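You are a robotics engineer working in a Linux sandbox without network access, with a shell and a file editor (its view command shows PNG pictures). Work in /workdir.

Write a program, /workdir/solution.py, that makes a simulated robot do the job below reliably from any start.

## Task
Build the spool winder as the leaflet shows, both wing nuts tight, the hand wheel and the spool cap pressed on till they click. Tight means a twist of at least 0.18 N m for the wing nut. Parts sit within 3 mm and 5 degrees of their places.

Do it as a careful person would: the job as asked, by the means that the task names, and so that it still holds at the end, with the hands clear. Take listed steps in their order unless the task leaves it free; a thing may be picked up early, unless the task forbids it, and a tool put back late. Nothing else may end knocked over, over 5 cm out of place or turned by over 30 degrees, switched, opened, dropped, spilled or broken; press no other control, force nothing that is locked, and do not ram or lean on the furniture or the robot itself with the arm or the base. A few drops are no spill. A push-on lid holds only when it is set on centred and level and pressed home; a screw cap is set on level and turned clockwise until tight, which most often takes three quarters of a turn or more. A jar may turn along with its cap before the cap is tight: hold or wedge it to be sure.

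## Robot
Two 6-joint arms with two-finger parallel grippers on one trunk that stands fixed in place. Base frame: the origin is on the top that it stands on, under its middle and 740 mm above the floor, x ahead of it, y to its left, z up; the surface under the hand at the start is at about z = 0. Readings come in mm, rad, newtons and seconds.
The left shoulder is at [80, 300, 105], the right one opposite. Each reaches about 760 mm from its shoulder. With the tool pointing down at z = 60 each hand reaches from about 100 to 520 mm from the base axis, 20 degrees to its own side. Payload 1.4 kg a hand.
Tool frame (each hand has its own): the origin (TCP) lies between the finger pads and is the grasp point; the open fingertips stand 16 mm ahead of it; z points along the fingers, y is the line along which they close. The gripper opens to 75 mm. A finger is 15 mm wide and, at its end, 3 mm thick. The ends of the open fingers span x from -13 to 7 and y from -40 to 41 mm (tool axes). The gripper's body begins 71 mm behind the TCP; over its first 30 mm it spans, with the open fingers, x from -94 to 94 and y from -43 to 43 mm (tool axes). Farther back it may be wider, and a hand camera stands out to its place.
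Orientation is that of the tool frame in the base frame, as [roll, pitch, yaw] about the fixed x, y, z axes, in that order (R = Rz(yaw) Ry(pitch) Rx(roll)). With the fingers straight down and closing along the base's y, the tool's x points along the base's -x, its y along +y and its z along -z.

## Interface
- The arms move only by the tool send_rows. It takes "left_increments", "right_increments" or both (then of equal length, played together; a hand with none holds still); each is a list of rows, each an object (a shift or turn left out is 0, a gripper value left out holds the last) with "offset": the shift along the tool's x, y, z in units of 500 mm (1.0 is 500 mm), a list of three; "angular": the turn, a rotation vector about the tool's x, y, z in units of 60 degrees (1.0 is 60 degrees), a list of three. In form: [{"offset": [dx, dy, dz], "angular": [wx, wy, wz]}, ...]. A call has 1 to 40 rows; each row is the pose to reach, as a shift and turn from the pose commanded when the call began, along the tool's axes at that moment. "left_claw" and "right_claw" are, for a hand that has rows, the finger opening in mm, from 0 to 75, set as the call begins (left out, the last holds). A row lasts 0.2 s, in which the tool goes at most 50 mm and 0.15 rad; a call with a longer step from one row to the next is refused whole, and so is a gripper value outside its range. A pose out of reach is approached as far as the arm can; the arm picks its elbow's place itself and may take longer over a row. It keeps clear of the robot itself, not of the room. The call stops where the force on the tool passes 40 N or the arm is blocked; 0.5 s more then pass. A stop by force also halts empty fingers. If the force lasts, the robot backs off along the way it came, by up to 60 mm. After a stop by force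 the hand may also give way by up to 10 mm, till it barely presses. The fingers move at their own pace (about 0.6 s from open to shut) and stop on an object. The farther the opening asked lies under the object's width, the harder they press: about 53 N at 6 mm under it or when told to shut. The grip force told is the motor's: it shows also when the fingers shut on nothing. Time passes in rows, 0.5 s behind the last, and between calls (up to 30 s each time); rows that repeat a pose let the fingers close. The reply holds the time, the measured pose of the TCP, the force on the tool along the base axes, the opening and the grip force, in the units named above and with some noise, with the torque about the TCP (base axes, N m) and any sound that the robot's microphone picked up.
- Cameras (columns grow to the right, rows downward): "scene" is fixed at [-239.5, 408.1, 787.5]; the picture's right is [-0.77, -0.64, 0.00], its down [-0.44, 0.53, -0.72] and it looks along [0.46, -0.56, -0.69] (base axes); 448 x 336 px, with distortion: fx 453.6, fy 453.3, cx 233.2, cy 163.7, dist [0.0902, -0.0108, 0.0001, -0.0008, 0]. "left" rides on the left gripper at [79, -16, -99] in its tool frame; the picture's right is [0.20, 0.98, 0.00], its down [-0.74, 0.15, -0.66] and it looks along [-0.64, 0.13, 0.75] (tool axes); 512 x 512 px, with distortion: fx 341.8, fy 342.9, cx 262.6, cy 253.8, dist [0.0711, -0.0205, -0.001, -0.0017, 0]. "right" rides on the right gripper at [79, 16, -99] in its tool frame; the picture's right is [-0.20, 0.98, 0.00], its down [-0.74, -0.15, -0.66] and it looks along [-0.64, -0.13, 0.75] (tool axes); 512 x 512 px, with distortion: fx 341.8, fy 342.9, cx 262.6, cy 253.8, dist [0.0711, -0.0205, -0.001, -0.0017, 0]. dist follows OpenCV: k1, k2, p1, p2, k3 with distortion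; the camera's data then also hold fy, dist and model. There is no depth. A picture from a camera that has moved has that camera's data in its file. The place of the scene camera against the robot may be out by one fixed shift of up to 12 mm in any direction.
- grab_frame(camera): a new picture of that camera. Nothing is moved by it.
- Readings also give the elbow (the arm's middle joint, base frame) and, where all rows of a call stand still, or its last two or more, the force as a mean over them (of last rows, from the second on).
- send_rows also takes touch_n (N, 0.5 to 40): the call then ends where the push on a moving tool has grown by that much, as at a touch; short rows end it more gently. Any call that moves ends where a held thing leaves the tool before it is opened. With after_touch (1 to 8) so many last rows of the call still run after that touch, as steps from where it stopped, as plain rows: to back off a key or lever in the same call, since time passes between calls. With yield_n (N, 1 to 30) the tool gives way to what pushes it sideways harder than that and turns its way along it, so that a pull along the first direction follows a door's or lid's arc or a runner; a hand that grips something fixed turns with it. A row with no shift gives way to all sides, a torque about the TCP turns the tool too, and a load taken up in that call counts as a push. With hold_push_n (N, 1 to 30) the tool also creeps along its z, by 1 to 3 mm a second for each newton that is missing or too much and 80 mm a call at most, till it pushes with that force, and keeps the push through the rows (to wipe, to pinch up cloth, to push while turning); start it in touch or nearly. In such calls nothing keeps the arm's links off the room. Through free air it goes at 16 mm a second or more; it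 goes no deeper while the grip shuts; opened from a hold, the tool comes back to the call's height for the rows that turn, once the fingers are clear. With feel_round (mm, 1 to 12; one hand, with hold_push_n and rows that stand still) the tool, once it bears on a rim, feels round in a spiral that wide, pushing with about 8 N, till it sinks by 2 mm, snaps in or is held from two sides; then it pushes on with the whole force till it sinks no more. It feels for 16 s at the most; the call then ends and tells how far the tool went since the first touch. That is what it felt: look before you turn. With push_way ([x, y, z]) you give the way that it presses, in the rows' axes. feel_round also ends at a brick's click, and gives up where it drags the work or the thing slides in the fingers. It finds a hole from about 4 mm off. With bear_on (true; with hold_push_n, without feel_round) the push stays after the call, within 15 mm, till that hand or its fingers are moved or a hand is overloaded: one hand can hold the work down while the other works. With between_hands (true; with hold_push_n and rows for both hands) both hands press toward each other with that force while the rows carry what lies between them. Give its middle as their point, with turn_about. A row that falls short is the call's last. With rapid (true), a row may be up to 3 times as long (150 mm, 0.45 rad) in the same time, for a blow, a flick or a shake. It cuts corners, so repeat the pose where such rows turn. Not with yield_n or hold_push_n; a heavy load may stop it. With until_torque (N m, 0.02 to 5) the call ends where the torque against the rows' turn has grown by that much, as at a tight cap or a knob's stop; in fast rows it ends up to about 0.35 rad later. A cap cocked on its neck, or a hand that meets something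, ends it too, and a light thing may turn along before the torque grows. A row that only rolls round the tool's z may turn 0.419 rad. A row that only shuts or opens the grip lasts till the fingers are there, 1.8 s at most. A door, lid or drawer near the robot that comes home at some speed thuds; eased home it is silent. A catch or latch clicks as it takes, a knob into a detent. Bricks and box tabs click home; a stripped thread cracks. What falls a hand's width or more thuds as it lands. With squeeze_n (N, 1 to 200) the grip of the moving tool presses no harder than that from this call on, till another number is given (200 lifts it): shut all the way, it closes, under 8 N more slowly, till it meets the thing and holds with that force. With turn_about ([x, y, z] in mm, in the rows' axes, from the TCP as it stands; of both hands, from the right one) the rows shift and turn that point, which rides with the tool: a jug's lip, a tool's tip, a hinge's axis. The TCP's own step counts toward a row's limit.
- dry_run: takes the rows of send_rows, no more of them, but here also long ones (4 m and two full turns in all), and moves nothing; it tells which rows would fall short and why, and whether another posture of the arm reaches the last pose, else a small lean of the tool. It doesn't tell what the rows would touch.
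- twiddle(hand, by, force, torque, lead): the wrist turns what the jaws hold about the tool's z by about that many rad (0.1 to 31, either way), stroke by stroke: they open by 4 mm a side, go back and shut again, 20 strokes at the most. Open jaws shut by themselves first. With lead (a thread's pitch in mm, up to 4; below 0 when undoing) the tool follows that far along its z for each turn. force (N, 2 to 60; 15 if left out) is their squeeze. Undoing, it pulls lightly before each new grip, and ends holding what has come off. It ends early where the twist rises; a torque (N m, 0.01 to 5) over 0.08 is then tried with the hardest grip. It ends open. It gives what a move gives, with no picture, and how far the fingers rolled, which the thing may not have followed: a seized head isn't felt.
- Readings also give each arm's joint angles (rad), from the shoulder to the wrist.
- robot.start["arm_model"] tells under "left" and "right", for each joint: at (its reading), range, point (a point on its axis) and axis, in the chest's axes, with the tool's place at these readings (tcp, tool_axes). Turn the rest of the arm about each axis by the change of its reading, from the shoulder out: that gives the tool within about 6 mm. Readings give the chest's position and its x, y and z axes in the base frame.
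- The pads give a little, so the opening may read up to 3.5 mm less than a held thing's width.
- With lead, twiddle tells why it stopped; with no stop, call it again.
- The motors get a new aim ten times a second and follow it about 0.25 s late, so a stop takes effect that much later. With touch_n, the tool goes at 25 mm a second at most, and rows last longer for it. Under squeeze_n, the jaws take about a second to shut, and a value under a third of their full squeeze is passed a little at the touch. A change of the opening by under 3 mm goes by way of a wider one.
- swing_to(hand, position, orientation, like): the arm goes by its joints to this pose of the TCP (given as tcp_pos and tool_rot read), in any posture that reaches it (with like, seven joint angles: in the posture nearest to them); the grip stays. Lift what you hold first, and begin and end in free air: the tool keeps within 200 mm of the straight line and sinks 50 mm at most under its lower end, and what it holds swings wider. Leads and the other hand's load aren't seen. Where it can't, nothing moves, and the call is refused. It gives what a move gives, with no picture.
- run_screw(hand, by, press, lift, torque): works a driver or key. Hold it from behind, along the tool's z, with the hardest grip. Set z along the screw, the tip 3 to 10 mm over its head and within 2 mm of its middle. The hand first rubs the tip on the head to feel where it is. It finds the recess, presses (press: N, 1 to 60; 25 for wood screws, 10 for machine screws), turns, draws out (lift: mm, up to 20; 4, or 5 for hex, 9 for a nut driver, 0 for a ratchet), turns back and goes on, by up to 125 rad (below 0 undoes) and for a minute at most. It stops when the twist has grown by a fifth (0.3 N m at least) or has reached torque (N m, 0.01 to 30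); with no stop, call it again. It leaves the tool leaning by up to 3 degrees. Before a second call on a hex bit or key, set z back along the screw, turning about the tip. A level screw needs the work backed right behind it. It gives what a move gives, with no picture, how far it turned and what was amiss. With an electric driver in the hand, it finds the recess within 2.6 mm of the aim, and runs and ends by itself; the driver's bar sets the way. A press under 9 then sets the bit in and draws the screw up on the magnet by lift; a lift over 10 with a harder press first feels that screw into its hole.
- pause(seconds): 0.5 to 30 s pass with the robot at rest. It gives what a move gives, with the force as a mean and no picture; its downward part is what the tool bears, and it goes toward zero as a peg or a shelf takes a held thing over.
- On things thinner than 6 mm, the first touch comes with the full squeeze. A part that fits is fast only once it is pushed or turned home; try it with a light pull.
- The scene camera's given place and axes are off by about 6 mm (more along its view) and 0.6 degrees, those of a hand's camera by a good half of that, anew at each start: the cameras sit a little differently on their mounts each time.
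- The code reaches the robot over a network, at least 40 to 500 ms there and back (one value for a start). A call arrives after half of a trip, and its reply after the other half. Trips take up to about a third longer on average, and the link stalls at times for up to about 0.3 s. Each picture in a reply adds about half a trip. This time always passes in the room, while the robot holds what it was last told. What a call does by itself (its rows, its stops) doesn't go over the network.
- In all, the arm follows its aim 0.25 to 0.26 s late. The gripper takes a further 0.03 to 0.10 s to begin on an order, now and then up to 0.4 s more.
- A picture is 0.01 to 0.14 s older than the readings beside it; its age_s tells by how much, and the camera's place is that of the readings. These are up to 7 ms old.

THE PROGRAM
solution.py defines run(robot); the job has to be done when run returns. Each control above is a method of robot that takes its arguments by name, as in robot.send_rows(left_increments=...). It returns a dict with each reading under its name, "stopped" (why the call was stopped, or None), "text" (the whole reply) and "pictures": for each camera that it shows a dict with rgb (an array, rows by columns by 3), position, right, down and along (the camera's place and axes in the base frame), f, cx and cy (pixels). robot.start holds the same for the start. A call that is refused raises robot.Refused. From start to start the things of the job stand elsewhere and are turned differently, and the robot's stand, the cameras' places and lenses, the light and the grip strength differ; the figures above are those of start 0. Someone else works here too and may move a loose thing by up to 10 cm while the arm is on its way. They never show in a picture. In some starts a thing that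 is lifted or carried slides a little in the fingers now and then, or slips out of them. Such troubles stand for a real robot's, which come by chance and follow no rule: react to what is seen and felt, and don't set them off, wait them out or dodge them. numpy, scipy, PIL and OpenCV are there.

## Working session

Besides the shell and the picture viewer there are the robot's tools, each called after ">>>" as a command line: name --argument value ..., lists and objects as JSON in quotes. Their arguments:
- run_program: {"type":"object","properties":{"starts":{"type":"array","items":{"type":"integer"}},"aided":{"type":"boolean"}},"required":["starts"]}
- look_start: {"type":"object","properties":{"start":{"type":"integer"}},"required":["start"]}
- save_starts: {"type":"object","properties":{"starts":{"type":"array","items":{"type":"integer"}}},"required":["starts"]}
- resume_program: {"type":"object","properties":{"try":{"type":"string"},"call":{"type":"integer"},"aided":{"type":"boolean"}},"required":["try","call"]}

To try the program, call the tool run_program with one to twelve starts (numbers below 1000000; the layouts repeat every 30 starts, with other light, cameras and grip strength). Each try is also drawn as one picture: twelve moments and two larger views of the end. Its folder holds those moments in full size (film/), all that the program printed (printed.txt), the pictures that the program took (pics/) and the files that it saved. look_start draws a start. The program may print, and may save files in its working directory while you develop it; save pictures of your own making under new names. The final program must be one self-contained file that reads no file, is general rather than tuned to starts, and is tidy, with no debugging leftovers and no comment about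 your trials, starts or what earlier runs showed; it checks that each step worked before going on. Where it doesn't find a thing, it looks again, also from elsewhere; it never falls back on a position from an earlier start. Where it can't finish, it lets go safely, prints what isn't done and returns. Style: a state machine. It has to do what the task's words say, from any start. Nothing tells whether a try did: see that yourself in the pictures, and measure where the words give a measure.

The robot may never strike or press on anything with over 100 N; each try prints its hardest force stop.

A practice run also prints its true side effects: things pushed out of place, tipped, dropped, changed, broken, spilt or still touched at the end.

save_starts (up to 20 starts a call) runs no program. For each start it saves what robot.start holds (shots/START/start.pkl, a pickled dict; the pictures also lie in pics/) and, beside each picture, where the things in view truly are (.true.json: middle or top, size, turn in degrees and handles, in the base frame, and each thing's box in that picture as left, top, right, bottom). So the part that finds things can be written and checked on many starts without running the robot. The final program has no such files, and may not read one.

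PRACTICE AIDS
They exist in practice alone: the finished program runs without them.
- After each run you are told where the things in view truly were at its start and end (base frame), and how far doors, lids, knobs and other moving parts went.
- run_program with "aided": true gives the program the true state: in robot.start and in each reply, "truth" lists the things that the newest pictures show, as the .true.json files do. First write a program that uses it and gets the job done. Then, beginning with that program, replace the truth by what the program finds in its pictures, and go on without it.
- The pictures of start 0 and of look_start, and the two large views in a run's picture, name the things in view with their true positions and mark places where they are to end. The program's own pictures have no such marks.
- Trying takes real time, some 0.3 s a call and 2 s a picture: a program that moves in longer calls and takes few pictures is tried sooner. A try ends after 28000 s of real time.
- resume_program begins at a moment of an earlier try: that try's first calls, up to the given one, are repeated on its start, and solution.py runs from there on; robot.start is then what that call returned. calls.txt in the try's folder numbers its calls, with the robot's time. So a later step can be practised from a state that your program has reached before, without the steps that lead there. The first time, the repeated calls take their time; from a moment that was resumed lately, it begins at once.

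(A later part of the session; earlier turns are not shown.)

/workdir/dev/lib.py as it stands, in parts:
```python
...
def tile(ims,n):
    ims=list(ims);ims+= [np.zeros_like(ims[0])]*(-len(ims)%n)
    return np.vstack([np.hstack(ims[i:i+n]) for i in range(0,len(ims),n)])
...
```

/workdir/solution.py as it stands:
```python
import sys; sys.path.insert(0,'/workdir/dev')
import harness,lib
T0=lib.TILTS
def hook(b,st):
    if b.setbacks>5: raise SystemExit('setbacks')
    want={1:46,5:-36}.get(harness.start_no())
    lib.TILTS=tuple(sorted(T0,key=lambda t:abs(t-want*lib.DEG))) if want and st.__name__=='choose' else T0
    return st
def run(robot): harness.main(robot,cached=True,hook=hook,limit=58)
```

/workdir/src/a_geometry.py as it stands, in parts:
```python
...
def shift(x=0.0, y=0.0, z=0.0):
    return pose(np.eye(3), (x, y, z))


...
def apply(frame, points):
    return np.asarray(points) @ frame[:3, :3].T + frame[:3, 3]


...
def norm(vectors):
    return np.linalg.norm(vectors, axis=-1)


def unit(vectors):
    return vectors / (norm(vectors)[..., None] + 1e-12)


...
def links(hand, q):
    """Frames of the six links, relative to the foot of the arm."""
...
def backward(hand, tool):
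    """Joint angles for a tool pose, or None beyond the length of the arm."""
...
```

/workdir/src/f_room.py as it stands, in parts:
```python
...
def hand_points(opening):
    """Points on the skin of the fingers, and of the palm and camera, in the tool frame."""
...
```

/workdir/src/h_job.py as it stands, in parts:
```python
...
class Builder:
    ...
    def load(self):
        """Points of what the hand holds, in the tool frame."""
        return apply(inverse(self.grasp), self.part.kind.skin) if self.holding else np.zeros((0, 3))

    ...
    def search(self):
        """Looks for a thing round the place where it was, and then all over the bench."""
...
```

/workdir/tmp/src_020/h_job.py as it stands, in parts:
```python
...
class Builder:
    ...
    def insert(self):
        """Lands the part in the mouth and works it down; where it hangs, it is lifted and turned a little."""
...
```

>>> run_program --starts '[0,1,2,3,4,5,6,7,8,9,10,11]' --aided true

```text
start 0: the program ran to its end; ended at 1373 s after 671 calls; force stops 0; side effects: none; picture: runs/024_start0/film.png
truly, at the start (base frame, mm): winder base middle [348.0, -108.0, 23.0], turned -88.0 degrees; steel axle middle [255.0, -291.0, 21.0], turned -90.0 degrees; steel axle middle [255.0, -323.0, 21.0], turned -90.0 degrees; steel axle middle [255.0, -355.0, 21.0], turned -90.0 degrees; steel axle middle [255.0, -387.0, 21.0], turned -90.0 degrees; crank gear middle [166.0, 103.0, 18.0], turned 139.0 degrees; large idler gear middle [158.0, -46.0, 8.0], turned -79.0 degrees; spindle gear middle [266.0, 78.0, 33.0], turned 154.0 degrees; winder pillar middle [224.0, -83.0, 8.0], turned 45.0 degrees; winder pillar middle [422.0, 224.0, 8.0], turned -81.0 degrees; winder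 bridge middle [458.0, -188.0, 4.0], turned -80.0 degrees; empty sample spool middle [170.0, -282.0, 13.0], turned 92.0 degrees; guide post middle [227.0, -144.0, 32.0], turned 21.0 degrees; guide roller middle [395.0, -380.0, 7.0], turned 172.0 degrees; wing nut middle [422.0, 63.0, 8.0], turned -149.0 degrees; wing nut middle [414.0, 111.0, 8.0], turned -40.0 degrees
truly, at the end (base frame, mm): winder base middle [344.0, -109.0, 23.0], turned -88.0 degrees; crank gear middle [360.0, -52.0, 32.0], turned 92.0 degrees; small idler gear middle [362.0, -92.0, 22.0], turned 134.0 degrees; large idler gear middle [362.0, -126.0, 22.0], turned -92.0 degrees; spindle gear middle [363.0, -161.0, 47.0], turned 109.0 degrees; winder bridge middle [362.0, -109.0, 34.0], turned -88.0 degrees; empty sample spool middle [363.0, -161.0, 59.0], turned 33.0 degrees; guide post middle [306.0, -110.0, 36.0], turned 8.0 degrees; guide roller middle [306.0, -110.0, 58.0], turned -141.0 degrees; wing nut middle [359.0, -8.0, 46.0], turned -119.0 degrees; wing nut middle [365.0, -208.0, 46.0], turned 40.0 degrees; hand wheel middle [360.0, -52.0, 61.0], turned 3.0 degrees; spool cap middle [363.0, -161.0, 79.0], turned -63.0 degrees; hex spacer middle [140.0, -585.0, 5.0], turned -39.0 degrees; axle holder middle [252.0, -356.0, 7.0], turned -90.0 degrees; terminal block middle [255.0, 327.0, 17.0], turned -90.0 degrees
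pick: the arm fell short
work_down: the spool cap does not go down
The winder is built.
left 0

start 1: the program ran to its end; ended at 455 s after 270 calls; force stops 0; side effects: wd small gear is still touched; picture: runs/024_start1/film.png
truly, at the start (base frame, mm): winder base middle [302.0, -26.0, 23.0], turned -90.0 degrees; crank gear middle [310.0, 288.0, 18.0], turned 152.0 degrees; small idler gear middle [431.0, 132.0, 8.0], turned 40.0 degrees; large idler gear middle [284.0, 152.0, 8.0], turned -83.0 degrees; spindle gear middle [78.0, 148.0, 33.0], turned -100.0 degrees; winder pillar middle [198.0, 11.0, 8.0], turned 8.0 degrees; winder bridge middle [449.0, -28.0, 4.0], turned -81.0 degrees; spool collar middle [408.0, -226.0, 4.0], turned -8.0 degrees; empty sample spool middle [354.0, -314.0, 13.0], turned -73.0 degrees; guide post middle [341.0, -186.0, 32.0], turned 97.0 degrees; wing nut middle [410.0, 305.0, 8.0], turned 49.0 degrees; wing nut middle [152.0, 62.0, 8.0], turned 6.0 degrees; hand wheel middle [463.0, -294.0, 21.0], turned 85.0 degrees; spool cap middle [181.0, -286.0, 7.0], turned -156.0 degrees; fluted nut middle [400.0, 390.0, 6.0], turned -90.0 degrees; fluted nut middle [335.0, 400.0, 6.0], turned -90.0 degrees
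truly, at the end (base frame, mm): winder base middle [302.0, -27.0, 23.0], turned -90.0 degrees; steel axle middle [320.0, -10.0, 21.0], turned -77.0 degrees; steel axle middle [320.0, -44.0, 21.0], turned -44.0 degrees; steel axle middle [320.0, -78.0, 21.0], turned -44.0 degrees; crank gear middle [320.0, 29.0, 32.0], turned 77.0 degrees; small idler gear middle [323.0, -16.0, 106.0], turned -4.0 degrees; large idler gear middle [284.0, 152.0, 8.0], turned -83.0 degrees; spindle gear middle [78.0, 148.0, 33.0], turned -100.0 degrees; winder bridge middle [449.0, -28.0, 4.0], turned -81.0 degrees; empty sample spool middle [354.0, -314.0, 13.0], turned -73.0 degrees; guide post middle [341.0, -186.0, 32.0], turned 97.0 degrees; hand wheel middle [463.0, -294.0, 21.0], turned 85.0 degrees; spool cap middle [181.0, -286.0, 7.0], turned -156.0 degrees; hex spacer middle [140.0, -485.0, 5.0], turned -39.0 degrees; round spacer middle [115.0, -540.0, 5.0], turned -73.0 degrees; hex spacer middle [135.0, -595.0, 5.0], turned -56.0 degrees
work_down: the axle does not go down
work_down: the axle does not go down
work_down: the axle does not go down
work_down: the axle does not go down
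work_down: the axle does not go down
work_down: the axle does not go down
work_down: the axle does not go down
work_down: the small idler does not go down
carry: there is no room to raise the hand
carry: there is no room to raise the hand
carry: there is no room to raise the hand
carry: there is no room to raise the hand
carry: there is no room to raise the hand
left 14

start 2: the program ran to its end; ended at 1524 s after 669 calls; force stops 0; side effects: none; picture: runs/024_start2/film.png
truly, at the start (base frame, mm): winder base middle [354.0, -228.0, 23.0], turned -85.0 degrees; steel axle middle [255.0, -391.0, 21.0], turned -90.0 degrees; steel axle middle [255.0, -423.0, 21.0], turned -90.0 degrees; steel axle middle [255.0, -455.0, 21.0], turned -90.0 degrees; steel axle middle [255.0, -487.0, 21.0], turned -90.0 degrees; crank gear middle [311.0, -16.0, 18.0], turned -168.0 degrees; small idler gear middle [248.0, -124.0, 8.0], turned 114.0 degrees; large idler gear middle [161.0, -235.0, 8.0], turned -78.0 degrees; spindle gear middle [193.0, -10.0, 33.0], turned 37.0 degrees; winder pillar middle [388.0, 17.0, 8.0], turned 76.0 degrees; winder pillar middle [411.0, 87.0, 8.0], turned 29.0 degrees; winder bridge middle [459.0, -249.0, 4.0], turned -86.0 degrees; spool collar middle [478.0, -542.0, 4.0], turned -64.0 degrees; empty sample spool middle [422.0, -420.0, 13.0], turned -98.0 degrees; guide post middle [196.0, -451.0, 32.0], turned -21.0 degrees; guide roller middle [421.0, -503.0, 7.0], turned -109.0 degrees
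truly, at the end (base frame, mm): winder base middle [351.0, -230.0, 23.0], turned -85.0 degrees; crank gear middle [364.0, -173.0, 32.0], turned 168.0 degrees; large idler gear middle [370.0, -247.0, 22.0], turned -12.0 degrees; winder pillar middle [360.0, -129.0, 22.0], turned 96.0 degrees; winder bridge middle [369.0, -229.0, 34.0], turned -85.0 degrees; empty sample spool middle [374.0, -281.0, 59.0], turned -78.0 degrees; guide post middle [313.0, -234.0, 36.0], turned 44.0 degrees; guide roller middle [313.0, -234.0, 58.0], turned -58.0 degrees; wing nut middle [360.0, -129.0, 46.0], turned -138.0 degrees; wing nut middle [378.0, -328.0, 46.0], turned 17.0 degrees; hand wheel middle [364.0, -173.0, 61.0], turned -102.0 degrees; spool cap middle [373.0, -281.0, 79.0], turned -38.0 degrees; axle holder middle [255.0, -455.0, 7.0], turned -90.0 degrees; hex spacer middle [140.0, -685.0, 5.0], turned -39.0 degrees; hot end middle [206.0, -808.0, 11.0], turned -20.0 degrees; hot end mount middle [315.0, -770.0, 13.0], turned -97.0 degrees
approach: the wing nut is not where it was
The winder is built.
left 0

start 3: the program ran to its end; ended at 601 s after 345 calls; force stops 0; side effects: wd base is still touched; picture: runs/024_start3/film.png
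truly, at the start (base frame, mm): winder base middle [315.0, -222.0, 23.0], turned -88.0 degrees; steel axle middle [247.0, -476.0, 21.0], turned -86.0 degrees; steel axle middle [250.0, -508.0, 21.0], turned -86.0 degrees; crank gear middle [325.0, 21.0, 18.0], turned 29.0 degrees; small idler gear middle [211.0, -228.0, 8.0], turned 95.0 degrees; large idler gear middle [415.0, -22.0, 8.0], turned 78.0 degrees; spindle gear middle [101.0, 106.0, 33.0], turned 55.0 degrees; winder pillar middle [163.0, -193.0, 8.0], turned 112.0 degrees; winder pillar middle [144.0, -46.0, 8.0], turned -170.0 degrees; winder bridge middle [431.0, -210.0, 4.0], turned -89.0 degrees; spool collar middle [503.0, -520.0, 4.0], turned -141.0 degrees; empty sample spool middle [206.0, -320.0, 13.0], turned -95.0 degrees; guide roller middle [318.0, -431.0, 7.0], turned -177.0 degrees; wing nut middle [83.0, -7.0, 8.0], turned 15.0 degrees; wing nut middle [347.0, 127.0, 8.0], turned 180.0 degrees; hand wheel middle [152.0, -418.0, 21.0], turned -41.0 degrees
truly, at the end (base frame, mm): winder base middle [315.0, -222.0, 23.0], turned -88.0 degrees; crank gear middle [331.0, -165.0, 32.0], turned 16.0 degrees; large idler gear middle [333.0, -240.0, 22.0], turned 98.0 degrees; spindle gear middle [334.0, -273.0, 47.0], turned -33.0 degrees; winder bridge middle [332.0, -221.0, 34.0], turned -88.0 degrees; spool collar middle [503.0, -520.0, 4.0], turned -141.0 degrees; empty sample spool middle [206.0, -320.0, 13.0], turned -95.0 degrees; guide post middle [82.0, -437.0, 32.0], turned 9.0 degrees; guide roller middle [318.0, -431.0, 7.0], turned -177.0 degrees; wing nut middle [83.0, -7.0, 8.0], turned 15.0 degrees; wing nut middle [292.0, -111.0, 22.0], turned -2.0 degrees; control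 board middle [363.0, 450.0, 31.0], turned -90.0 degrees; spool winder leaflet middle [605.0, -223.0, 133.0], turned -91.0 degrees; fluted nut middle [400.0, 190.0, 6.0], turned -90.0 degrees; fluted nut middle [335.0, 200.0, 6.0], turned -90.0 degrees; fan bracket middle [395.0, 285.0, 7.0], turned -2.0 degrees
work_down: the axle does not go down
approach: the small idler is not where it was
regrip: the wing nut is not on its seat
regrip: the wing nut is not on its seat
regrip: the wing nut is not on its seat
regrip: the wing nut is not on its seat
regrip: the fingers missed the wing nut
regrip: the fingers missed the wing nut
left 8

start 4: the program ran to its end; ended at 1256 s after 544 calls; force stops 0; side effects: none; picture: runs/024_start4/film.png
truly, at the start (base frame, mm): winder base middle [321.0, -219.0, 23.0], turned -90.0 degrees; steel axle middle [261.0, -486.0, 21.0], turned -88.0 degrees; crank gear middle [136.0, -26.0, 18.0], turned -173.0 degrees; small idler gear middle [354.0, -20.0, 8.0], turned -78.0 degrees; large idler gear middle [151.0, -230.0, 8.0], turned 133.0 degrees; spindle gear middle [136.0, -150.0, 33.0], turned 44.0 degrees; winder pillar middle [136.0, 129.0, 8.0], turned 139.0 degrees; winder pillar middle [236.0, -142.0, 8.0], turned -94.0 degrees; winder bridge middle [423.0, -163.0, 4.0], turned -93.0 degrees; spool collar middle [424.0, -482.0, 4.0], turned -53.0 degrees; guide post middle [232.0, -253.0, 32.0], turned -73.0 degrees; guide roller middle [387.0, -542.0, 7.0], turned -39.0 degrees; wing nut middle [413.0, -10.0, 8.0], turned -84.0 degrees; wing nut middle [407.0, 108.0, 8.0], turned 73.0 degrees; hand wheel middle [423.0, -384.0, 21.0], turned -75.0 degrees; spool cap middle [623.0,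 -521.0, 7.0], turned 26.0 degrees
truly, at the end (base frame, mm): winder base middle [324.0, -201.0, 23.0], turned -90.0 degrees; steel axle middle [397.0, -300.0, 17.0], turned -56.0 degrees; crank gear middle [136.0, -26.0, 18.0], turned -173.0 degrees; small idler gear middle [354.0, -20.0, 8.0], turned -78.0 degrees; large idler gear middle [151.0, -230.0, 8.0], turned 133.0 degrees; spindle gear middle [136.0, -150.0, 33.0], turned 44.0 degrees; winder pillar middle [136.0, 129.0, 8.0], turned 139.0 degrees; winder pillar middle [236.0, -142.0, 8.0], turned -94.0 degrees; winder bridge middle [423.0, -163.0, 4.0], turned -93.0 degrees; spool collar middle [424.0, -482.0, 4.0], turned -53.0 degrees; empty sample spool middle [132.0, -450.0, 13.0], turned 122.0 degrees; guide post middle [232.0, -253.0, 32.0], turned -73.0 degrees; guide roller middle [387.0, -542.0, 7.0], turned -39.0 degrees; wing nut middle [413.0, -10.0, 8.0], turned -84.0 degrees; wing nut middle [407.0, 108.0, 8.0], turned 73.0 degrees; hand wheel middle [423.0, -384.0, 21.0], turned -75.0 degrees
work_down: the axle does not go down
work_down: the axle does not go down
work_down: the axle does not go down
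work_down: the axle does not go down
align: the base is not where it was
approach: the axle holder is not where it was
approach: the axle holder is not where it was
search: the axle holder is nowhere to be seen
search: the axle holder is nowhere to be seen
search: the axle holder is nowhere to be seen
search: the axle holder is nowhere to be seen
left 16

start 5: the program ran to its end; ended at 650 s after 318 calls; force stops 0; side effects: wd axle2 is still touched; wd base is still touched; picture: runs/024_start5/film.png
truly, at the start (base frame, mm): winder base middle [345.0, -34.0, 23.0], turned -88.0 degrees; crank gear middle [404.0, 166.0, 18.0], turned 41.0 degrees; small idler gear middle [185.0, -26.0, 8.0], turned 97.0 degrees; large idler gear middle [201.0, -106.0, 8.0], turned 52.0 degrees; spindle gear middle [327.0, 288.0, 33.0], turned -119.0 degrees; winder pillar middle [374.0, 270.0, 8.0], turned -104.0 degrees; winder bridge middle [470.0, -50.0, 4.0], turned -84.0 degrees; spool collar middle [169.0, -248.0, 4.0], turned -157.0 degrees; empty sample spool middle [345.0, -344.0, 13.0], turned -142.0 degrees; guide post middle [442.0, -301.0, 32.0], turned -115.0 degrees; guide roller middle [504.0, -338.0, 7.0], turned 66.0 degrees; wing nut middle [142.0, 136.0, 8.0], turned 74.0 degrees; wing nut middle [214.0, 231.0, 8.0], turned -7.0 degrees; hand wheel middle [122.0, -152.0, 21.0], turned -95.0 degrees; spool cap middle [466.0, -393.0, 7.0], turned -111.0 degrees; fluted nut middle [400.0, 340.0, 6.0], turned -90.0 degrees
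truly, at the end (base frame, mm): winder base middle [345.0, -34.0, 23.0], turned -88.0 degrees; steel axle middle [362.0, -17.0, 21.0], turned -58.0 degrees; steel axle middle [146.0, -100.0, 17.0], turned -30.0 degrees; steel axle middle [363.0, -50.0, 35.0], turned -42.0 degrees; steel axle middle [361.0, 23.0, 21.0], turned -45.0 degrees; crank gear middle [404.0, 166.0, 18.0], turned 41.0 degrees; small idler gear middle [185.0, -26.0, 8.0], turned 97.0 degrees; large idler gear middle [201.0, -106.0, 8.0], turned 52.0 degrees; winder bridge middle [470.0, -50.0, 4.0], turned -84.0 degrees; spool collar middle [169.0, -248.0, 4.0], turned -157.0 degrees; empty sample spool middle [345.0, -344.0, 13.0], turned -142.0 degrees; guide post middle [442.0, -301.0, 32.0], turned -115.0 degrees; wing nut middle [214.0, 231.0, 8.0], turned -7.0 degrees; hand wheel middle [122.0, -152.0, 21.0], turned -95.0 degrees; spool cap middle [466.0, -393.0, 7.0], turned -111.0 degrees; terminal block middle [255.0, 449.0, 17.0], turned -90.0 degrees
work_down: the axle does not go down
work_down: the axle does not go down
work_down: the axle does not go down
work_down: the axle does not go down
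approach: the axle is not where it was
work_down: the axle does not go down
work_down: the axle does not go down
work_down: the axle does not go down
work_down: the axle does not go down
work_down: the axle does not go down
work_down: the axle does not go down
left 17

start 6: the program ran to its end; ended at 1954 s after 832 calls; force stops 0; side effects: none; picture: runs/024_start6/film.png
truly, at the start (base frame, mm): winder base middle [341.0, -338.0, 23.0], turned -84.0 degrees; crank gear middle [338.0, -87.0, 18.0], turned 67.0 degrees; small idler gear middle [238.0, -191.0, 8.0], turned 14.0 degrees; large idler gear middle [190.0, -38.0, 8.0], turned 93.0 degrees; spindle gear middle [417.0, -118.0, 33.0], turned -17.0 degrees; winder pillar middle [333.0, 35.0, 8.0], turned 4.0 degrees; winder bridge middle [474.0, -380.0, 4.0], turned -87.0 degrees; spool collar middle [475.0, -610.0, 4.0], turned 31.0 degrees; empty sample spool middle [91.0, -466.0, 13.0], turned 62.0 degrees; guide post middle [373.0, -672.0, 32.0], turned 91.0 degrees; guide roller middle [211.0, -355.0, 7.0], turned 47.0 degrees; wing nut middle [467.0, -185.0, 8.0], turned -90.0 degrees; wing nut middle [358.0, -9.0, 8.0], turned -57.0 degrees; hand wheel middle [390.0, -600.0, 21.0], turned -137.0 degrees; spool cap middle [122.0, -361.0, 7.0], turned 79.0 degrees; control board middle [363.0, 350.0, 31.0], turned -90.0 degrees
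truly, at the end (base frame, mm): winder base middle [338.0, -338.0, 23.0], turned -86.0 degrees; steel axle middle [357.0, -354.0, 21.0], turned -53.0 degrees; steel axle middle [354.0, -320.0, 21.0], turned -51.0 degrees; crank gear middle [351.0, -280.0, 32.0], turned 30.0 degrees; small idler gear middle [354.0, -320.0, 22.0], turned -83.0 degrees; large idler gear middle [357.0, -354.0, 22.0], turned -23.0 degrees; spindle gear middle [360.0, -388.0, 47.0], turned -57.0 degrees; winder pillar middle [348.0, -237.0, 22.0], turned 6.0 degrees; winder bridge middle [356.0, -336.0, 34.0], turned -86.0 degrees; spool collar middle [360.0, -388.0, 42.0], turned 7.0 degrees; empty sample spool middle [360.0, -387.0, 59.0], turned 156.0 degrees; guide post middle [373.0, -672.0, 32.0], turned 91.0 degrees; wing nut middle [348.0, -237.0, 46.0], turned -152.0 degrees; hand wheel middle [351.0, -280.0, 61.0], turned -150.0 degrees; spool cap middle [122.0, -361.0, 7.0], turned 79.0 degrees; extruder driver middle [325.0, 500.0, 11.0], turned -70.0 degrees
work_down: the axle does not go down
work_down: the axle does not go down
work_down: the axle does not go down
work_down: the collar does not go down
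work_down: the collar does not go down
work_down: the collar does not go down
work_down: the collar does not go down
approach: the collar is not where it was
work_down: the spool does not go down
approach: the arm fell short
approach: the arm fell short
approach: the arm fell short
approach: the arm fell short
approach: the arm fell short
approach: the arm fell short
left 3

start 7: the program ran to its end; ended at 1431 s after 727 calls; force stops 0; side effects: none; picture: runs/024_start7/film.png
truly, at the start (base frame, mm): winder base middle [174.0, -122.0, 23.0], turned -170.0 degrees; steel axle middle [354.0, -246.0, 21.0], turned -95.0 degrees; steel axle middle [351.0, -278.0, 21.0], turned -95.0 degrees; steel axle middle [348.0, -309.0, 21.0], turned -95.0 degrees; steel axle middle [345.0, -341.0, 21.0], turned -95.0 degrees; crank gear middle [100.0, 17.0, 18.0], turned -17.0 degrees; small idler gear middle [172.0, 155.0, 8.0], turned 122.0 degrees; large idler gear middle [209.0, 3.0, 8.0], turned -121.0 degrees; spindle gear middle [255.0, 126.0, 33.0], turned -30.0 degrees; winder pillar middle [422.0, -132.0, 8.0], turned -32.0 degrees; winder pillar middle [354.0, 123.0, 8.0], turned 75.0 degrees; winder bridge middle [360.0, -65.0, 4.0], turned 91.0 degrees; spool collar middle [516.0, -442.0, 4.0], turned -87.0 degrees; empty sample spool middle [429.0, -429.0, 13.0], turned 173.0 degrees; guide post middle [212.0, -281.0, 32.0], turned 47.0 degrees; guide roller middle [293.0, -282.0, 7.0], turned -172.0 degrees
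truly, at the end (base frame, mm): winder base middle [170.0, -125.0, 23.0], turned -169.0 degrees; steel axle middle [189.0, -139.0, 21.0], turned -45.0 degrees; crank gear middle [228.0, -132.0, 32.0], turned -63.0 degrees; small idler gear middle [189.0, -139.0, 22.0], turned 108.0 degrees; large idler gear middle [156.0, -146.0, 22.0], turned -138.0 degrees; spindle gear middle [122.0, -153.0, 47.0], turned -43.0 degrees; winder bridge middle [173.0, -143.0, 34.0], turned -169.0 degrees; empty sample spool middle [122.0, -153.0, 59.0], turned -116.0 degrees; guide post middle [162.0, -88.0, 36.0], turned 116.0 degrees; guide roller middle [162.0, -87.0, 58.0], turned -116.0 degrees; wing nut middle [271.0, -123.0, 46.0], turned -68.0 degrees; wing nut middle [75.0, -162.0, 46.0], turned 130.0 degrees; hand wheel middle [228.0, -132.0, 61.0], turned 117.0 degrees; spool cap middle [122.0, -153.0, 79.0], turned -124.0 degrees; hex spacer middle [140.0, -585.0, 5.0], turned -39.0 degrees; terminal block middle [255.0, 327.0, 17.0], turned -90.0 degrees
work_down: the axle does not go down
tighten: the arm fell short
tighten: the arm fell short
tighten: the arm fell short
recover: the arm fell short
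The winder is built.
left 0

start 8: the program ran to its end; ended at 1254 s after 643 calls; force stops 0; side effects: none; picture: runs/024_start8/film.png
truly, at the start (base frame, mm): winder base middle [339.0, -31.0, 23.0], turned -89.0 degrees; steel axle middle [392.0, -196.0, 21.0], turned -117.0 degrees; steel axle middle [378.0, -225.0, 21.0], turned -117.0 degrees; steel axle middle [363.0, -254.0, 21.0], turned -117.0 degrees; steel axle middle [349.0, -282.0, 21.0], turned -117.0 degrees; crank gear middle [110.0, 39.0, 18.0], turned -65.0 degrees; small idler gear middle [137.0, -87.0, 8.0], turned -32.0 degrees; large idler gear middle [400.0, 206.0, 8.0], turned 16.0 degrees; spindle gear middle [237.0, -7.0, 33.0], turned -163.0 degrees; winder pillar middle [134.0, 146.0, 8.0], turned 71.0 degrees; winder pillar middle [318.0, 283.0, 8.0], turned 131.0 degrees; winder bridge middle [457.0, -29.0, 4.0], turned -100.0 degrees; spool collar middle [267.0, -324.0, 4.0], turned -132.0 degrees; empty sample spool middle [476.0, -365.0, 13.0], turned 169.0 degrees; guide post middle [260.0, -240.0, 32.0], turned -136.0 degrees; guide roller middle [191.0, -109.0, 7.0], turned -48.0 degrees
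truly, at the end (base frame, mm): winder base middle [339.0, -29.0, 23.0], turned -91.0 degrees; steel axle middle [357.0, -14.0, 21.0], turned -89.0 degrees; steel axle middle [357.0, -48.0, 21.0], turned -91.0 degrees; crank gear middle [358.0, 26.0, 32.0], turned -32.0 degrees; small idler gear middle [357.0, -14.0, 22.0], turned -34.0 degrees; large idler gear middle [357.0, -48.0, 22.0], turned -29.0 degrees; spindle gear middle [357.0, -82.0, 47.0], turned 167.0 degrees; winder pillar middle [358.0, 71.0, 22.0], turned 72.0 degrees; winder bridge middle [357.0, -30.0, 34.0], turned -91.0 degrees; spool collar middle [357.0, -82.0, 42.0], turned -58.0 degrees; empty sample spool middle [357.0, -82.0, 59.0], turned -147.0 degrees; guide post middle [301.0, -29.0, 36.0], turned -107.0 degrees; guide roller middle [301.0, -29.0, 58.0], turned -63.0 degrees; wing nut middle [356.0, -130.0, 46.0], turned -59.0 degrees; wing nut middle [358.0, 70.0, 46.0], turned -19.0 degrees; hand wheel middle [358.0, 26.0, 61.0], turned 58.0 degrees
The winder is built.
left 0

start 9: the program ran to its end; ended at 1544 s after 760 calls; force stops 0; side effects: none; picture: runs/024_start9/film.png
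truly, at the start (base frame, mm): winder base middle [330.0, -138.0, 23.0], turned -92.0 degrees; crank gear middle [236.0, 126.0, 18.0], turned -85.0 degrees; small idler gear middle [236.0, -126.0, 8.0], turned -101.0 degrees; spindle gear middle [343.0, 201.0, 33.0], turned -58.0 degrees; winder pillar middle [140.0, -65.0, 8.0], turned 127.0 degrees; winder pillar middle [345.0, 254.0, 8.0], turned 118.0 degrees; winder bridge middle [425.0, -52.0, 4.0], turned 86.0 degrees; spool collar middle [515.0, -455.0, 4.0], turned -44.0 degrees; empty sample spool middle [169.0, -209.0, 13.0], turned -88.0 degrees; guide post middle [512.0, -363.0, 32.0], turned 28.0 degrees; guide roller middle [386.0, -435.0, 7.0], turned 73.0 degrees; wing nut middle [417.0, 171.0, 8.0], turned -123.0 degrees; hand wheel middle [354.0, -334.0, 21.0], turned -67.0 degrees; spool cap middle [469.0, -325.0, 7.0], turned 98.0 degrees; fluted nut middle [400.0, 290.0, 6.0], turned -90.0 degrees; fluted nut middle [335.0, 300.0, 6.0], turned -90.0 degrees
truly, at the end (base frame, mm): winder base middle [327.0, -137.0, 23.0], turned -94.0 degrees; crank gear middle [348.0, -82.0, 32.0], turned -125.0 degrees; large idler gear middle [343.0, -157.0, 22.0], turned 79.0 degrees; winder pillar middle [351.0, -38.0, 22.0], turned 138.0 degrees; winder bridge middle [345.0, -138.0, 34.0], turned -94.0 degrees; empty sample spool middle [342.0, -190.0, 59.0], turned -91.0 degrees; guide post middle [289.0, -135.0, 36.0], turned 84.0 degrees; guide roller middle [289.0, -135.0, 58.0], turned 130.0 degrees; wing nut middle [338.0, -238.0, 46.0], turned -153.0 degrees; hand wheel middle [348.0, -82.0, 61.0], turned -35.0 degrees; spool cap middle [342.0, -190.0, 79.0], turned 94.0 degrees; hex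 spacer middle [140.0, -585.0, 5.0], turned -39.0 degrees; axle holder middle [192.0, -370.0, 7.0], turned -52.0 degrees; terminal block middle [255.0, 399.0, 17.0], turned -90.0 degrees; terminal block middle [255.0, 363.0, 17.0], turned -90.0 degrees; terminal block middle [255.0, 327.0, 17.0], turned -90.0 degrees
work_down: the axle does not go down
work_down: the spindle gear does not go down
approach: the pillar is not where it was
approach: the wing nut is not where it was
The winder is built.
left 0

start 10: the program ran to its end; ended at 1222 s after 581 calls; force stops 0; side effects: none; picture: runs/024_start10/film.png
truly, at the start (base frame, mm): winder base middle [345.0, -13.0, 23.0], turned 87.0 degrees; steel axle middle [251.0, -248.0, 21.0], turned -90.0 degrees; crank gear middle [196.0, 72.0, 18.0], turned -72.0 degrees; small idler gear middle [212.0, -57.0, 8.0], turned -159.0 degrees; large idler gear middle [188.0, 205.0, 8.0], turned 26.0 degrees; spindle gear middle [330.0, 348.0, 33.0], turned -101.0 degrees; winder pillar middle [272.0, 180.0, 8.0], turned -76.0 degrees; winder pillar middle [344.0, 146.0, 8.0], turned -3.0 degrees; winder bridge middle [453.0, -20.0, 4.0], turned 81.0 degrees; spool collar middle [534.0, -335.0, 4.0], turned 116.0 degrees; empty sample spool middle [435.0, -231.0, 13.0], turned -98.0 degrees; guide post middle [122.0, -77.0, 32.0], turned 98.0 degrees; guide roller middle [381.0, -330.0, 7.0], turned -26.0 degrees; wing nut middle [414.0, 260.0, 8.0], turned -54.0 degrees; wing nut middle [421.0, 185.0, 8.0], turned 38.0 degrees; hand wheel middle [331.0, -246.0, 21.0], turned 125.0 degrees
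truly, at the end (base frame, mm): winder base middle [341.0, -10.0, 23.0], turned 86.0 degrees; steel axle middle [322.0, -24.0, 21.0], turned -61.0 degrees; steel axle middle [325.0, 9.0, 21.0], turned -60.0 degrees; crank gear middle [319.0, -65.0, 32.0], turned -85.0 degrees; small idler gear middle [322.0, -24.0, 22.0], turned -154.0 degrees; large idler gear middle [324.0, 9.0, 22.0], turned -23.0 degrees; spindle gear middle [327.0, 43.0, 47.0], turned -161.0 degrees; winder pillar middle [331.0, 91.0, 22.0], turned -7.0 degrees; winder bridge middle [323.0, -9.0, 34.0], turned 86.0 degrees; spool collar middle [327.0, 43.0, 42.0], turned -172.0 degrees; empty sample spool middle [328.0, 43.0, 59.0], turned -57.0 degrees; guide post middle [122.0, -77.0, 32.0], turned 98.0 degrees; guide roller middle [381.0, -330.0, 7.0], turned -26.0 degrees; wing nut middle [316.0, -108.0, 46.0], turned -73.0 degrees; wing nut middle [331.0, 91.0, 46.0], turned -13.0 degrees; hand wheel middle [319.0, -65.0, 61.0], turned -176.0 degrees
approach: the arm fell short
recover: the arm fell short
approach: the arm fell short
recover: the arm fell short
recover: the arm fell short
recover: the arm fell short
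left 3

start 11: the program ran to its end; ended at 1378 s after 671 calls; force stops 0; side effects: none; picture: runs/024_start11/film.png
truly, at the start (base frame, mm): winder base middle [341.0, -237.0, 23.0], turned -95.0 degrees; steel axle middle [255.0, -391.0, 21.0], turned -90.0 degrees; steel axle middle [255.0, -423.0, 21.0], turned -90.0 degrees; steel axle middle [255.0, -487.0, 21.0], turned -90.0 degrees; crank gear middle [210.0, -224.0, 18.0], turned 47.0 degrees; small idler gear middle [196.0, 50.0, 8.0], turned -86.0 degrees; large idler gear middle [210.0, -17.0, 8.0], turned -163.0 degrees; spindle gear middle [339.0, 23.0, 33.0], turned -126.0 degrees; winder pillar middle [414.0, 5.0, 8.0], turned 97.0 degrees; winder pillar middle [249.0, -155.0, 8.0], turned -121.0 degrees; winder bridge middle [450.0, -271.0, 4.0], turned -90.0 degrees; spool collar middle [322.0, -514.0, 4.0], turned -77.0 degrees; empty sample spool middle [360.0, -433.0, 13.0], turned -58.0 degrees; guide roller middle [206.0, -533.0, 7.0], turned -78.0 degrees; wing nut middle [145.0, 105.0, 8.0], turned 178.0 degrees; wing nut middle [320.0, 112.0, 8.0], turned 68.0 degrees
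truly, at the end (base frame, mm): winder base middle [354.0, -234.0, 23.0], turned -103.0 degrees; crank gear middle [385.0, -183.0, 32.0], turned 63.0 degrees; small idler gear middle [376.0, -222.0, 22.0], turned -85.0 degrees; large idler gear middle [368.0, -255.0, 22.0], turned 180.0 degrees; spindle gear middle [361.0, -288.0, 47.0], turned 175.0 degrees; winder pillar middle [350.0, -335.0, 22.0], turned 40.0 degrees; winder bridge middle [372.0, -237.0, 34.0], turned -103.0 degrees; empty sample spool middle [361.0, -288.0, 59.0], turned -26.0 degrees; guide post middle [62.0, -427.0, 32.0], turned 67.0 degrees; guide roller middle [206.0, -533.0, 7.0], turned -78.0 degrees; wing nut middle [350.0, -335.0, 46.0], turned 95.0 degrees; wing nut middle [394.0, -140.0, 46.0], turned 49.0 degrees; hand wheel middle [385.0, -183.0, 61.0], turned 63.0 degrees; spool cap middle [361.0, -288.0, 79.0], turned -25.0 degrees; axle holder middle [253.0, -453.0, 7.0], turned -90.0 degrees; terminal block middle [255.0, 299.0, 17.0], turned -90.0 degrees
pick: the arm fell short
pick: the arm fell short
pick: the arm fell short
pick: the arm fell short
pick: the arm fell short
pick: the arm fell short
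left 2
```

```bash
cd /workdir; for s in 0 6 7 10 11; do echo "=== $s"; grep -n -B3 -A1 "SETBACK.*short" runs/024_start$s/out.txt | cut -c1-420 | head -40; done
```

```text
=== 0
463- 565  1181 == spool right [ 170. -282.    0.] lean 0 cost 1.8 tilt 10 10 turn 120 
464- 568  1187 seen spool [-1.05  0.35 -0.  ] turn 0.0 0.74
465- 569  1189   !! send_rows None ["right hand out of reach, approached as far as the arm can: row 3 (row 3: the arm would meet the robot's body; short by 7.0 mm and 0.0 rad)"]
466: 569  1189 SETBACK pick the arm fell short
467- 574  1196 == spool right [ 168.95 -281.65   -0.  ] lean 0 cost 4.6 tilt -10 -10 turn 30 
=== 6
678- 801  1871 VERIFY spool 0.09
679- 801  1871 == spool cap right [ 121.5 -361.     0. ] lean 0 cost 29.0 tilt -42 -42 turn -20 FERRY [ 200. -450.]
680- 802  1880   !! send_rows None ["right hand out of reach, approached as far as the arm can: row 12 (row 12: the arm would meet the robot's body; short by 10.0 mm and 0.07 rad)"]
681: 802  1880 SETBACK approach the arm fell short
682- 807  1888 == spool cap right [ 121.5 -361.     0. ] lean 0 cost 32.0 tilt -42 -42 turn -20 FERRY [ 200. -450.]
683- 808  1895   !! send_rows None ["right hand out of reach, approached as far as the arm can: row 7 (row 7: the arm would meet the robot's body; short by 12.0 mm and 0.087 rad)"]
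684: 808  1895 SETBACK approach the arm fell short
685- 813  1902 == spool cap right [ 121.5 -361.     0. ] lean 0 cost 35.0 tilt -42 -42 turn -20 FERRY [ 200. -450.]
686- 814  1909   !! send_rows None ["right hand out of reach, approached as far as the arm can: row 7 (row 7: the arm would meet the robot's body; short by 12.0 mm and 0.087 rad)"]
687: 814  1909 SETBACK approach the arm fell short
688- 819  1917 == spool cap right [ 121.5 -361.     0. ] lean 0 cost 38.0 tilt -42 -42 turn -20 FERRY [ 200. -450.]
689- 820  1924   !! send_rows None ["right hand out of reach, approached as far as the arm can: row 7 (row 7: the arm would meet the robot's body; short by 12.0 mm and 0.087 rad)"]
690: 820  1924 SETBACK approach the arm fell short
691- 825  1932 == spool cap right [ 121.5 -361.     0. ] lean 0 cost 41.0 tilt -42 -42 turn -20 FERRY [ 200. -450.]
692- 826  1939   !! send_rows None ["right hand out of reach, approached as far as the arm can: row 7 (row 7: the arm would meet the robot's body; short by 12.0 mm and 0.087 rad)"]
693: 826  1939 SETBACK approach the arm fell short
694- 831  1946 == spool cap right [ 121.5 -361.     0. ] lean 0 cost 44.0 tilt -42 -42 turn -20 FERRY [ 200. -450.]
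695- 832  1954   !! send_rows None ["right hand out of reach, approached as far as the arm can: row 7 (row 7: the arm would meet the robot's body; short by 11.0 mm and 0.087 rad)"]
696: 832  1954 SETBACK approach the arm fell short
697- 832  1954 ABORT setbacks
=== 7
420- 526  1078    on seat [-0.02 -0.03  0.39] 0.79
421- 526  1078 regrip seen 0.39 reckoned 0.51 [-0.1   0.82 -0.07]
422- 531  1084   !! send_rows None ["right hand out of reach, approached as far as the arm can: row 1 (row 1: the arm would meet the robot's body; short by 2.0 mm and 0.07 rad)"]
423: 531  1084 SETBACK tighten the arm fell short
424- 536  1091 straddle right 13.2 tilt -10 -47 -90 length 90
--
427- 540  1100    on seat [-0.02 -0.02  0.33] 0.75
428- 540  1100 regrip seen 0.33 reckoned 0.46 [ 0.22  0.5  -0.01]
429- 543  1104   !! send_rows None ["right hand out of reach, approached as far as the arm can: row 1 (row 1: the arm would meet the robot's body; short by 2.0 mm and 0.052 rad)"]
430: 543  1104 SETBACK tighten the arm fell short
431- 548  1112 straddle right 15.1 tilt 10 -48 -120 length 90
--
434- 552  1123    on seat [-0.01  0.01  0.47] 0.65
435- 552  1123 regrip seen 0.47 reckoned 0.46 [ 0.43 -0.31  0.64]
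436- 558  1130   !! send_rows None ["right hand out of reach, approached as far as the arm can: row 1 (row 1: the arm would meet the robot's body; short by 0.0 mm and 0.07 rad)"]
437: 558  1130 SETBACK tighten the arm fell short
438- 560  1132   !! send_rows None ["right hand out of reach, approached as far as the arm can: row 1 (row 1: the arm would meet the robot's body; short by 5.0 mm and 0.017 rad)"]
439: 560  1132 SETBACK recover the arm fell short
440- 565  1139 straddle right 18.9 tilt -10 -76 -120 length 90
=== 10
461- 568  1201 VERIFY spool -0.11
462- 568  1201 == spool cap right [ 137.  -318.5    0. ] lean 0 cost 15.2 tilt -24 -24 turn -90 
463- 569  1207   !! send_rows None ["right hand out of reach, approached as far as the arm can: row 22 (row 22: the arm would meet the robot's body; short by 18.0 mm and 0.105 rad)"]
464: 569  1207 SETBACK approach the arm fell short
465- 572  1211   !! send_rows None ["right hand out of reach, approached as far as the arm can: row 1 (row 1: the arm would meet the robot's body; short by 4.0 mm and 0.017 rad)"]
466: 572  1211 SETBACK recover the arm fell short
467- 574  1213 == spool cap right [ 137.  -318.5    0. ] lean 0 cost 18.2 tilt -24 -24 turn -90 
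468- 575  1215   !! send_rows None ["right hand out of reach, approached as far as the arm can: row 5 (row 5: the arm would meet the robot's body; short by 11.0 mm and 0.052 rad)"]
469: 575  1215 SETBACK approach the arm fell short
470- 577  1217   !! send_rows None ["right hand out of reach, approached as far as the arm can: row 1 (row 1: the arm would meet the robot's body; short by 7.0 mm and 0.017 rad)"]
471: 577  1217 SETBACK recover the arm fell short
472- 579  1219   !! send_rows None ["right hand out of reach, approached as far as the arm can: row 1 (row 1: the arm would meet the robot's body; short by 6.0 mm and 0.017 rad)"]
473: 579  1219 SETBACK recover the arm fell short
474- 581  1222   !! send_rows None ["right hand out of reach, approached as far as the arm can: row 1 (row 1: the arm would meet the robot's body; short by 9.0 mm and 0.017 rad)"]
475: 581  1222 SETBACK recover the arm fell short
476- 581  1222 ABORT setbacks
=== 11
514- 628  1298 == guide post right [  61.5 -428.5    0. ] lean 0 cost 4.1 tilt 0 0 turn -135 
515- 630  1305 seen guide post [ 0.37  0.67 -0.  ] turn 0.0 0.86
516- 631  1306   !! send_rows None ["right hand out of reach, approached as far as the arm can: row 4 (row 4: the arm would meet the robot's body; short by 6.0 mm and 0.0 rad)"]
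517: 631  1306 SETBACK pick the arm fell short
518- 636  1315 == guide post right [  61.87 -427.83   -0.  ] lean 0 cost 7.1 tilt 0 0 turn 165 
519- 638  1319 seen guide post [ 0.65  0.36 -0.  ] turn 0.0 0.83
520- 639  1321   !! send_rows None ["right hand out of reach, approached as far as the arm can: row 2 (row 2: the arm would meet the robot's body; short by 5.0 mm and 0.0 rad)"]
521: 639  1321 SETBACK pick the arm fell short
522- 644  1328 == guide post right [  62.52 -427.48   -0.  ] lean 0 cost 7.0 tilt 0 0 turn -135 
523- 646  1332 seen guide post [-0.02 -0.11 -0.  ] turn 0.0 0.86
524- 647  1334   !! send_rows None ["right hand out of reach, approached as far as the arm can: row 4 (row 4: the arm would meet the robot's body; short by 4.0 mm and 0.0 rad)"]
525: 647  1334 SETBACK pick the arm fell short
526- 652  1342 == guide post right [  62.49 -427.58   -0.  ] lean 0 cost 7.4 tilt 18 18 turn -120 
527- 654  1346 seen guide post [-1.16  1.03 -0.  ] turn 0.0 0.91
528- 655  1348   !! send_rows None ["right hand out of reach, approached as far as the arm can: row 3 (row 3: the arm would meet the robot's body; short by 8.0 mm and 0.0 rad)"]
529: 655  1348 SETBACK pick the arm fell short
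530- 660  1356 == guide post right [  61.33 -426.55   -0.  ] lean 0 cost 9.0 tilt 18 18 turn 165 
531- 662  1363 seen guide post [1.09 0.11 0.  ] turn 0.0 0.85
532- 663  1364   !! send_rows None ["right hand out of reach, approached as far as the arm can: row 2 (row 2: the arm would meet the robot's body; short by 5.0 mm and 0.0 rad)"]
533: 663  1364 SETBACK pick the arm fell short
534- 668  1372 == guide post right [  62.42 -426.44   -0.  ] lean 0 cost 10.0 tilt 0 0 turn 135 
535- 670  1376 seen guide post [ 0.22 -0.54  0.  ] turn 0.0 0.89
536- 671  1378   !! send_rows None ["right hand out of reach, approached as far as the arm can: row 2 (row 2: the arm would meet the robot's body; short by 5.0 mm and 0.0 rad)"]
537: 671  1378 SETBACK pick the arm fell short
538- 671  1378 ABORT setbacks
```

```bash
cd /workdir && cat runs/021_start0/solution.py; ls runs/024_start11 | grep -v cp_; ls runs/024_start11/film; grep -n "^631\b\|^ *631" runs/024_start11/calls.txt | cut -c1-600; tail -3 runs/024_start11/calls.txt | cut -c1-400
```

```text
import sys; sys.path.insert(0,'/workdir/dev')
from lib import *
def run(robot):
    st=int(os.getcwd().split('start')[-1]);rng=np.random.default_rng(st);op=(26,40,60)[st%3]
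    a=Arm(robot,'right');a.swing(backward('right',around('right',230,0,100)));a.set_fingers(op);T0=forward('right',a.aim);out=[];t0=time.time()
    while time.time()-t0<270:
        b,tilt,yaw,z=rng.uniform(-90,90),rng.uniform(-40,45),rng.uniform(-115,115),rng.choice([2,2,15,25,50,100])
        P=[around('right',r,b,z,tilt,yaw)@shift(z=-16) for r in [230,215,200,190,180,170]+list(range(165,49,-5))]
        P=[p for p in P if a.margin(p)>0.02]
        if len(P)<5: continue
        S=[inverse(T0)@p for p in P]
        try: r=robot.dry_run(right_increments=[{"offset":(s[:3,3]/500).tolist(),"angular":(rotvec(s)/(60*DEG)).tolist()} for s in S]);out.append((op,(b,tilt,yaw,z),P,r['text']))
        except robot.Refused as e: pass
    pickle.dump(out,open('dry.pkl','wb'));print(len(out))
calls.txt
film
film.png
k
out.txt
pics
printed.txt
solution.py
00_0s.png
01_49s.png
02_83s.png
03_135s.png
04_222s.png
05_313s.png
06_484s.png
07_634s.png
08_783s.png
09_979s.png
10_1145s.png
11_1378s.png
631:631 1306.5 s send_rows
669 1376.2 s send_rows
670 1376.4 s grab_frame
671 1377.7 s send_rows
```

View /workdir/runs/024_start11/film.png

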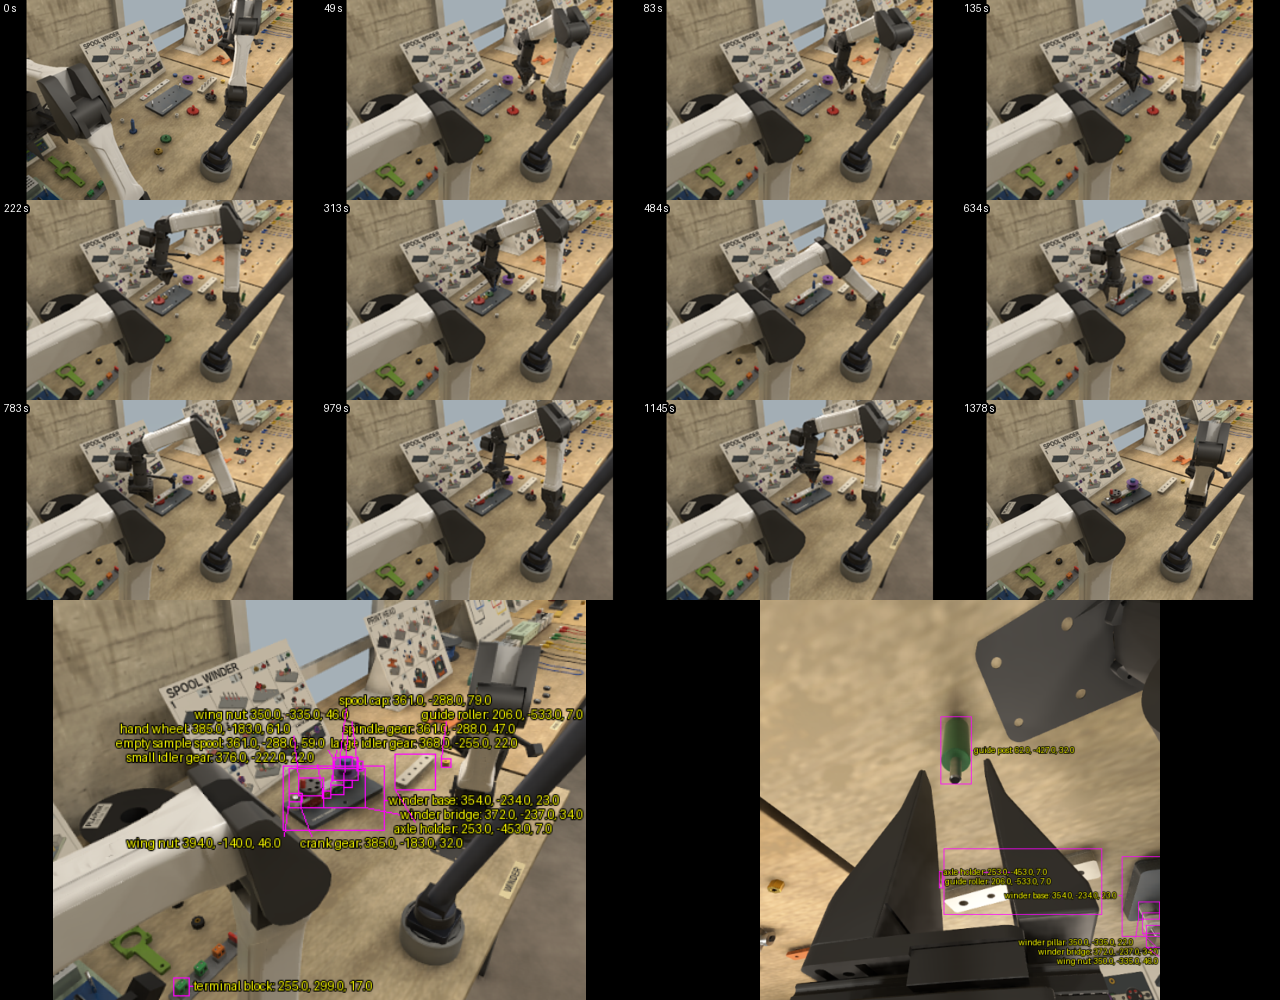

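```bash
cd /workdir && cat > tmp/k12.py <<'E'
import sys,re; sys.path.insert(0,'tmp')
from i1 import *
from scipy.optimize import least_squares
D=sum((pickle.load(open(f,'rb')) for f in sorted(glob.glob('runs/02[135]_start*/dry.pkl'))),[])
S=[]
for op,par,P,t in D:
    if 'fall short' not in t or "robot's body" not in t: continue
    m=re.search(r"\(row (\d+): the arm would meet the robot's body; short by ([\d.]+) mm and ([\d.]+) rad",t)
    if not m: continue
    n=int(m.group(1))-1;d=float(m.group(2))
    if n==0 or float(m.group(3))>0.01: continue
    T=shift(*unit(P[n-1][:3,3]-P[n][:3,3])*d)@P[n]
    if backward('right',T) is not None: S.append((op,par,T,d))
print(len(S))
def boxd(P,c,h):
    g=np.abs(P-c)-h;return norm(np.maximum(g,0))+np.minimum(g.max(-1),0)
F=np.array([apply(T,hand_points(op)[0]) for op,_,T,_ in S]);PA=np.array([apply(T,hand_points(op)[1]) for op,_,T,_ in S]);TT=np.array([s[2] for s in S])
FR=np.array([shift(*ROOT['right'])@links('right',backward('right',s[2])) for s in S]);I1=np.linalg.inv(FR[:,1]);I0=np.linalg.inv(FR[:,0])
loc=lambda I,P:np.einsum('nab,npb->npa',I[:,:3,:3],P)+I[:,None,:3,3]
body=hand_points(30)[1][:,0]<40
def terms(x):
    hx,hy,h,m,ux,uy,um,cx,cy,cz,cr,pm,u0=x
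    cam=loc(TT,np.tile([[[cx,cy,cz]]],(len(S),1,1)))
    up=lambda P:boxd(loc(I1,P),(0,0,132),(ux,uy,132+u0)).min(1)
    return np.c_[boxd(F,ROOT['right'],(hx,hy,h)).min(1)-m,up(F)-um,up(cam)-cr,up(PA[:,body])-pm]
if __name__=='__main__':
  x0=np.array([36,100,67,8,25,25,20,86,20,-120,30,15,20.])
  r=least_squares(lambda x:np.r_[terms(x).min(1),0.05*(x-x0)],x0,loss='soft_l1',f_scale=2);print(r.x)
  t=terms(r.x);w=t.argmin(1);e=t.min(1)
  for k in range(4): print(k,(w==k).sum(),np.percentile(e[w==k],[0,2,10,50,90,98,100]))
  for i in np.argsort(-np.abs(e))[:25]: print(S[i][0],np.round(S[i][1]),round(norm(TT[i][:2,3]-ROOT['right'][:2])),S[i][3],t[i].round())
E
python3 tmp/k12.py
```

```text
1912
[  76.94  141.84  105.17  -40.16  -20.48   -9.44   69.08   84.78   18.99 -124.37   84.64   56.5    -6.4 ]
0 685 [-14.96  -7.11  -4.31  -0.16   6.25  16.3   70.75]
1 498 [-6.43 -4.58 -2.76 -0.16  3.81 11.08 58.75]
2 624 [-18.66 -10.93  -6.18  -0.06   4.95  25.01  76.6 ]
3 105 [-9.25 -7.92 -5.   -0.56 13.18 16.97 19.66]
26 [ 68. -33.  48.  15.] 233 12.0 [ 97. 142.  77. 138.]
60 [ 71. -25.  97. 100.] 217 18.0 [ 71.  95. 133. 125.]
40 [ 83. -20.  16.  50.] 234 14.0 [116. 153.  61. 146.]
40 [ 32.  44. -35.   2.] 183 12.0 [65. 59. 59. 61.]
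40 [ 65. -28.  83.  25.] 201 10.0 [ 53.  92.  92. 106.]
36 [-45  45  30   4 -15] 202 9.0 [51. 82. 59. 85.]
26 [ 73. -39.  24.   2.] 190 11.0 [ 65. 132.  50. 127.]
40 [ 81. -27.   2.   2.] 185 8.0 [ 66. 134.  49. 130.]
36 [-14  45  45   4   0] 176 4.0 [66. 53. 48. 60.]
0 [-45  45  45  13   0] 196 4.0 [48. 82. 55. 74.]
40 [ 34.  31. -33.   2.] 183 10.0 [74. 65. 46. 62.]
36 [-45  45  45   4   0] 191 19.0 [44. 67. 56. 73.]
40 [-6. 44. 46. 15.] 168 6.0 [61. 40. 42. 48.]
60 [-25.  40.  36.   2.] 210 18.0 [95. 81. 40. 87.]
26 [-59.  30.  42.   2.] 199 5.0 [39. 82. 41. 79.]
40 [ 60. -35.  75.  15.] 185 12.0 [38. 87. 67. 96.]
40 [ 59. -29.  85.   2.] 187 6.0 [37. 83. 79. 95.]
36 [-14  45 -30   4   0] 152 12.0 [44. 35. 37. 39.]
60 [ 72.  35. -22.  15.] 205 13.0 [42. 86. 32. 81.]
26 [-25.  40.  34.  15.] 211 19.0 [101.  87.  31.  83.]
36 [-45  45  60   4  15] 177 6.0 [30. 51. 55. 58.]
26 [-22.  36.  34.   2.] 206 14.0 [103.  88.  30.  83.]
60 [ 27.  40. -42.   2.] 158 5.0 [42. 29. 60. 39.]
26 [ 11.  40. -26.  25.] 187 6.0 [92. 64. 28. 57.]
60 [ 57. -30. 108.   2.] 206 8.0 [ 27.  82. 112. 107.]
```

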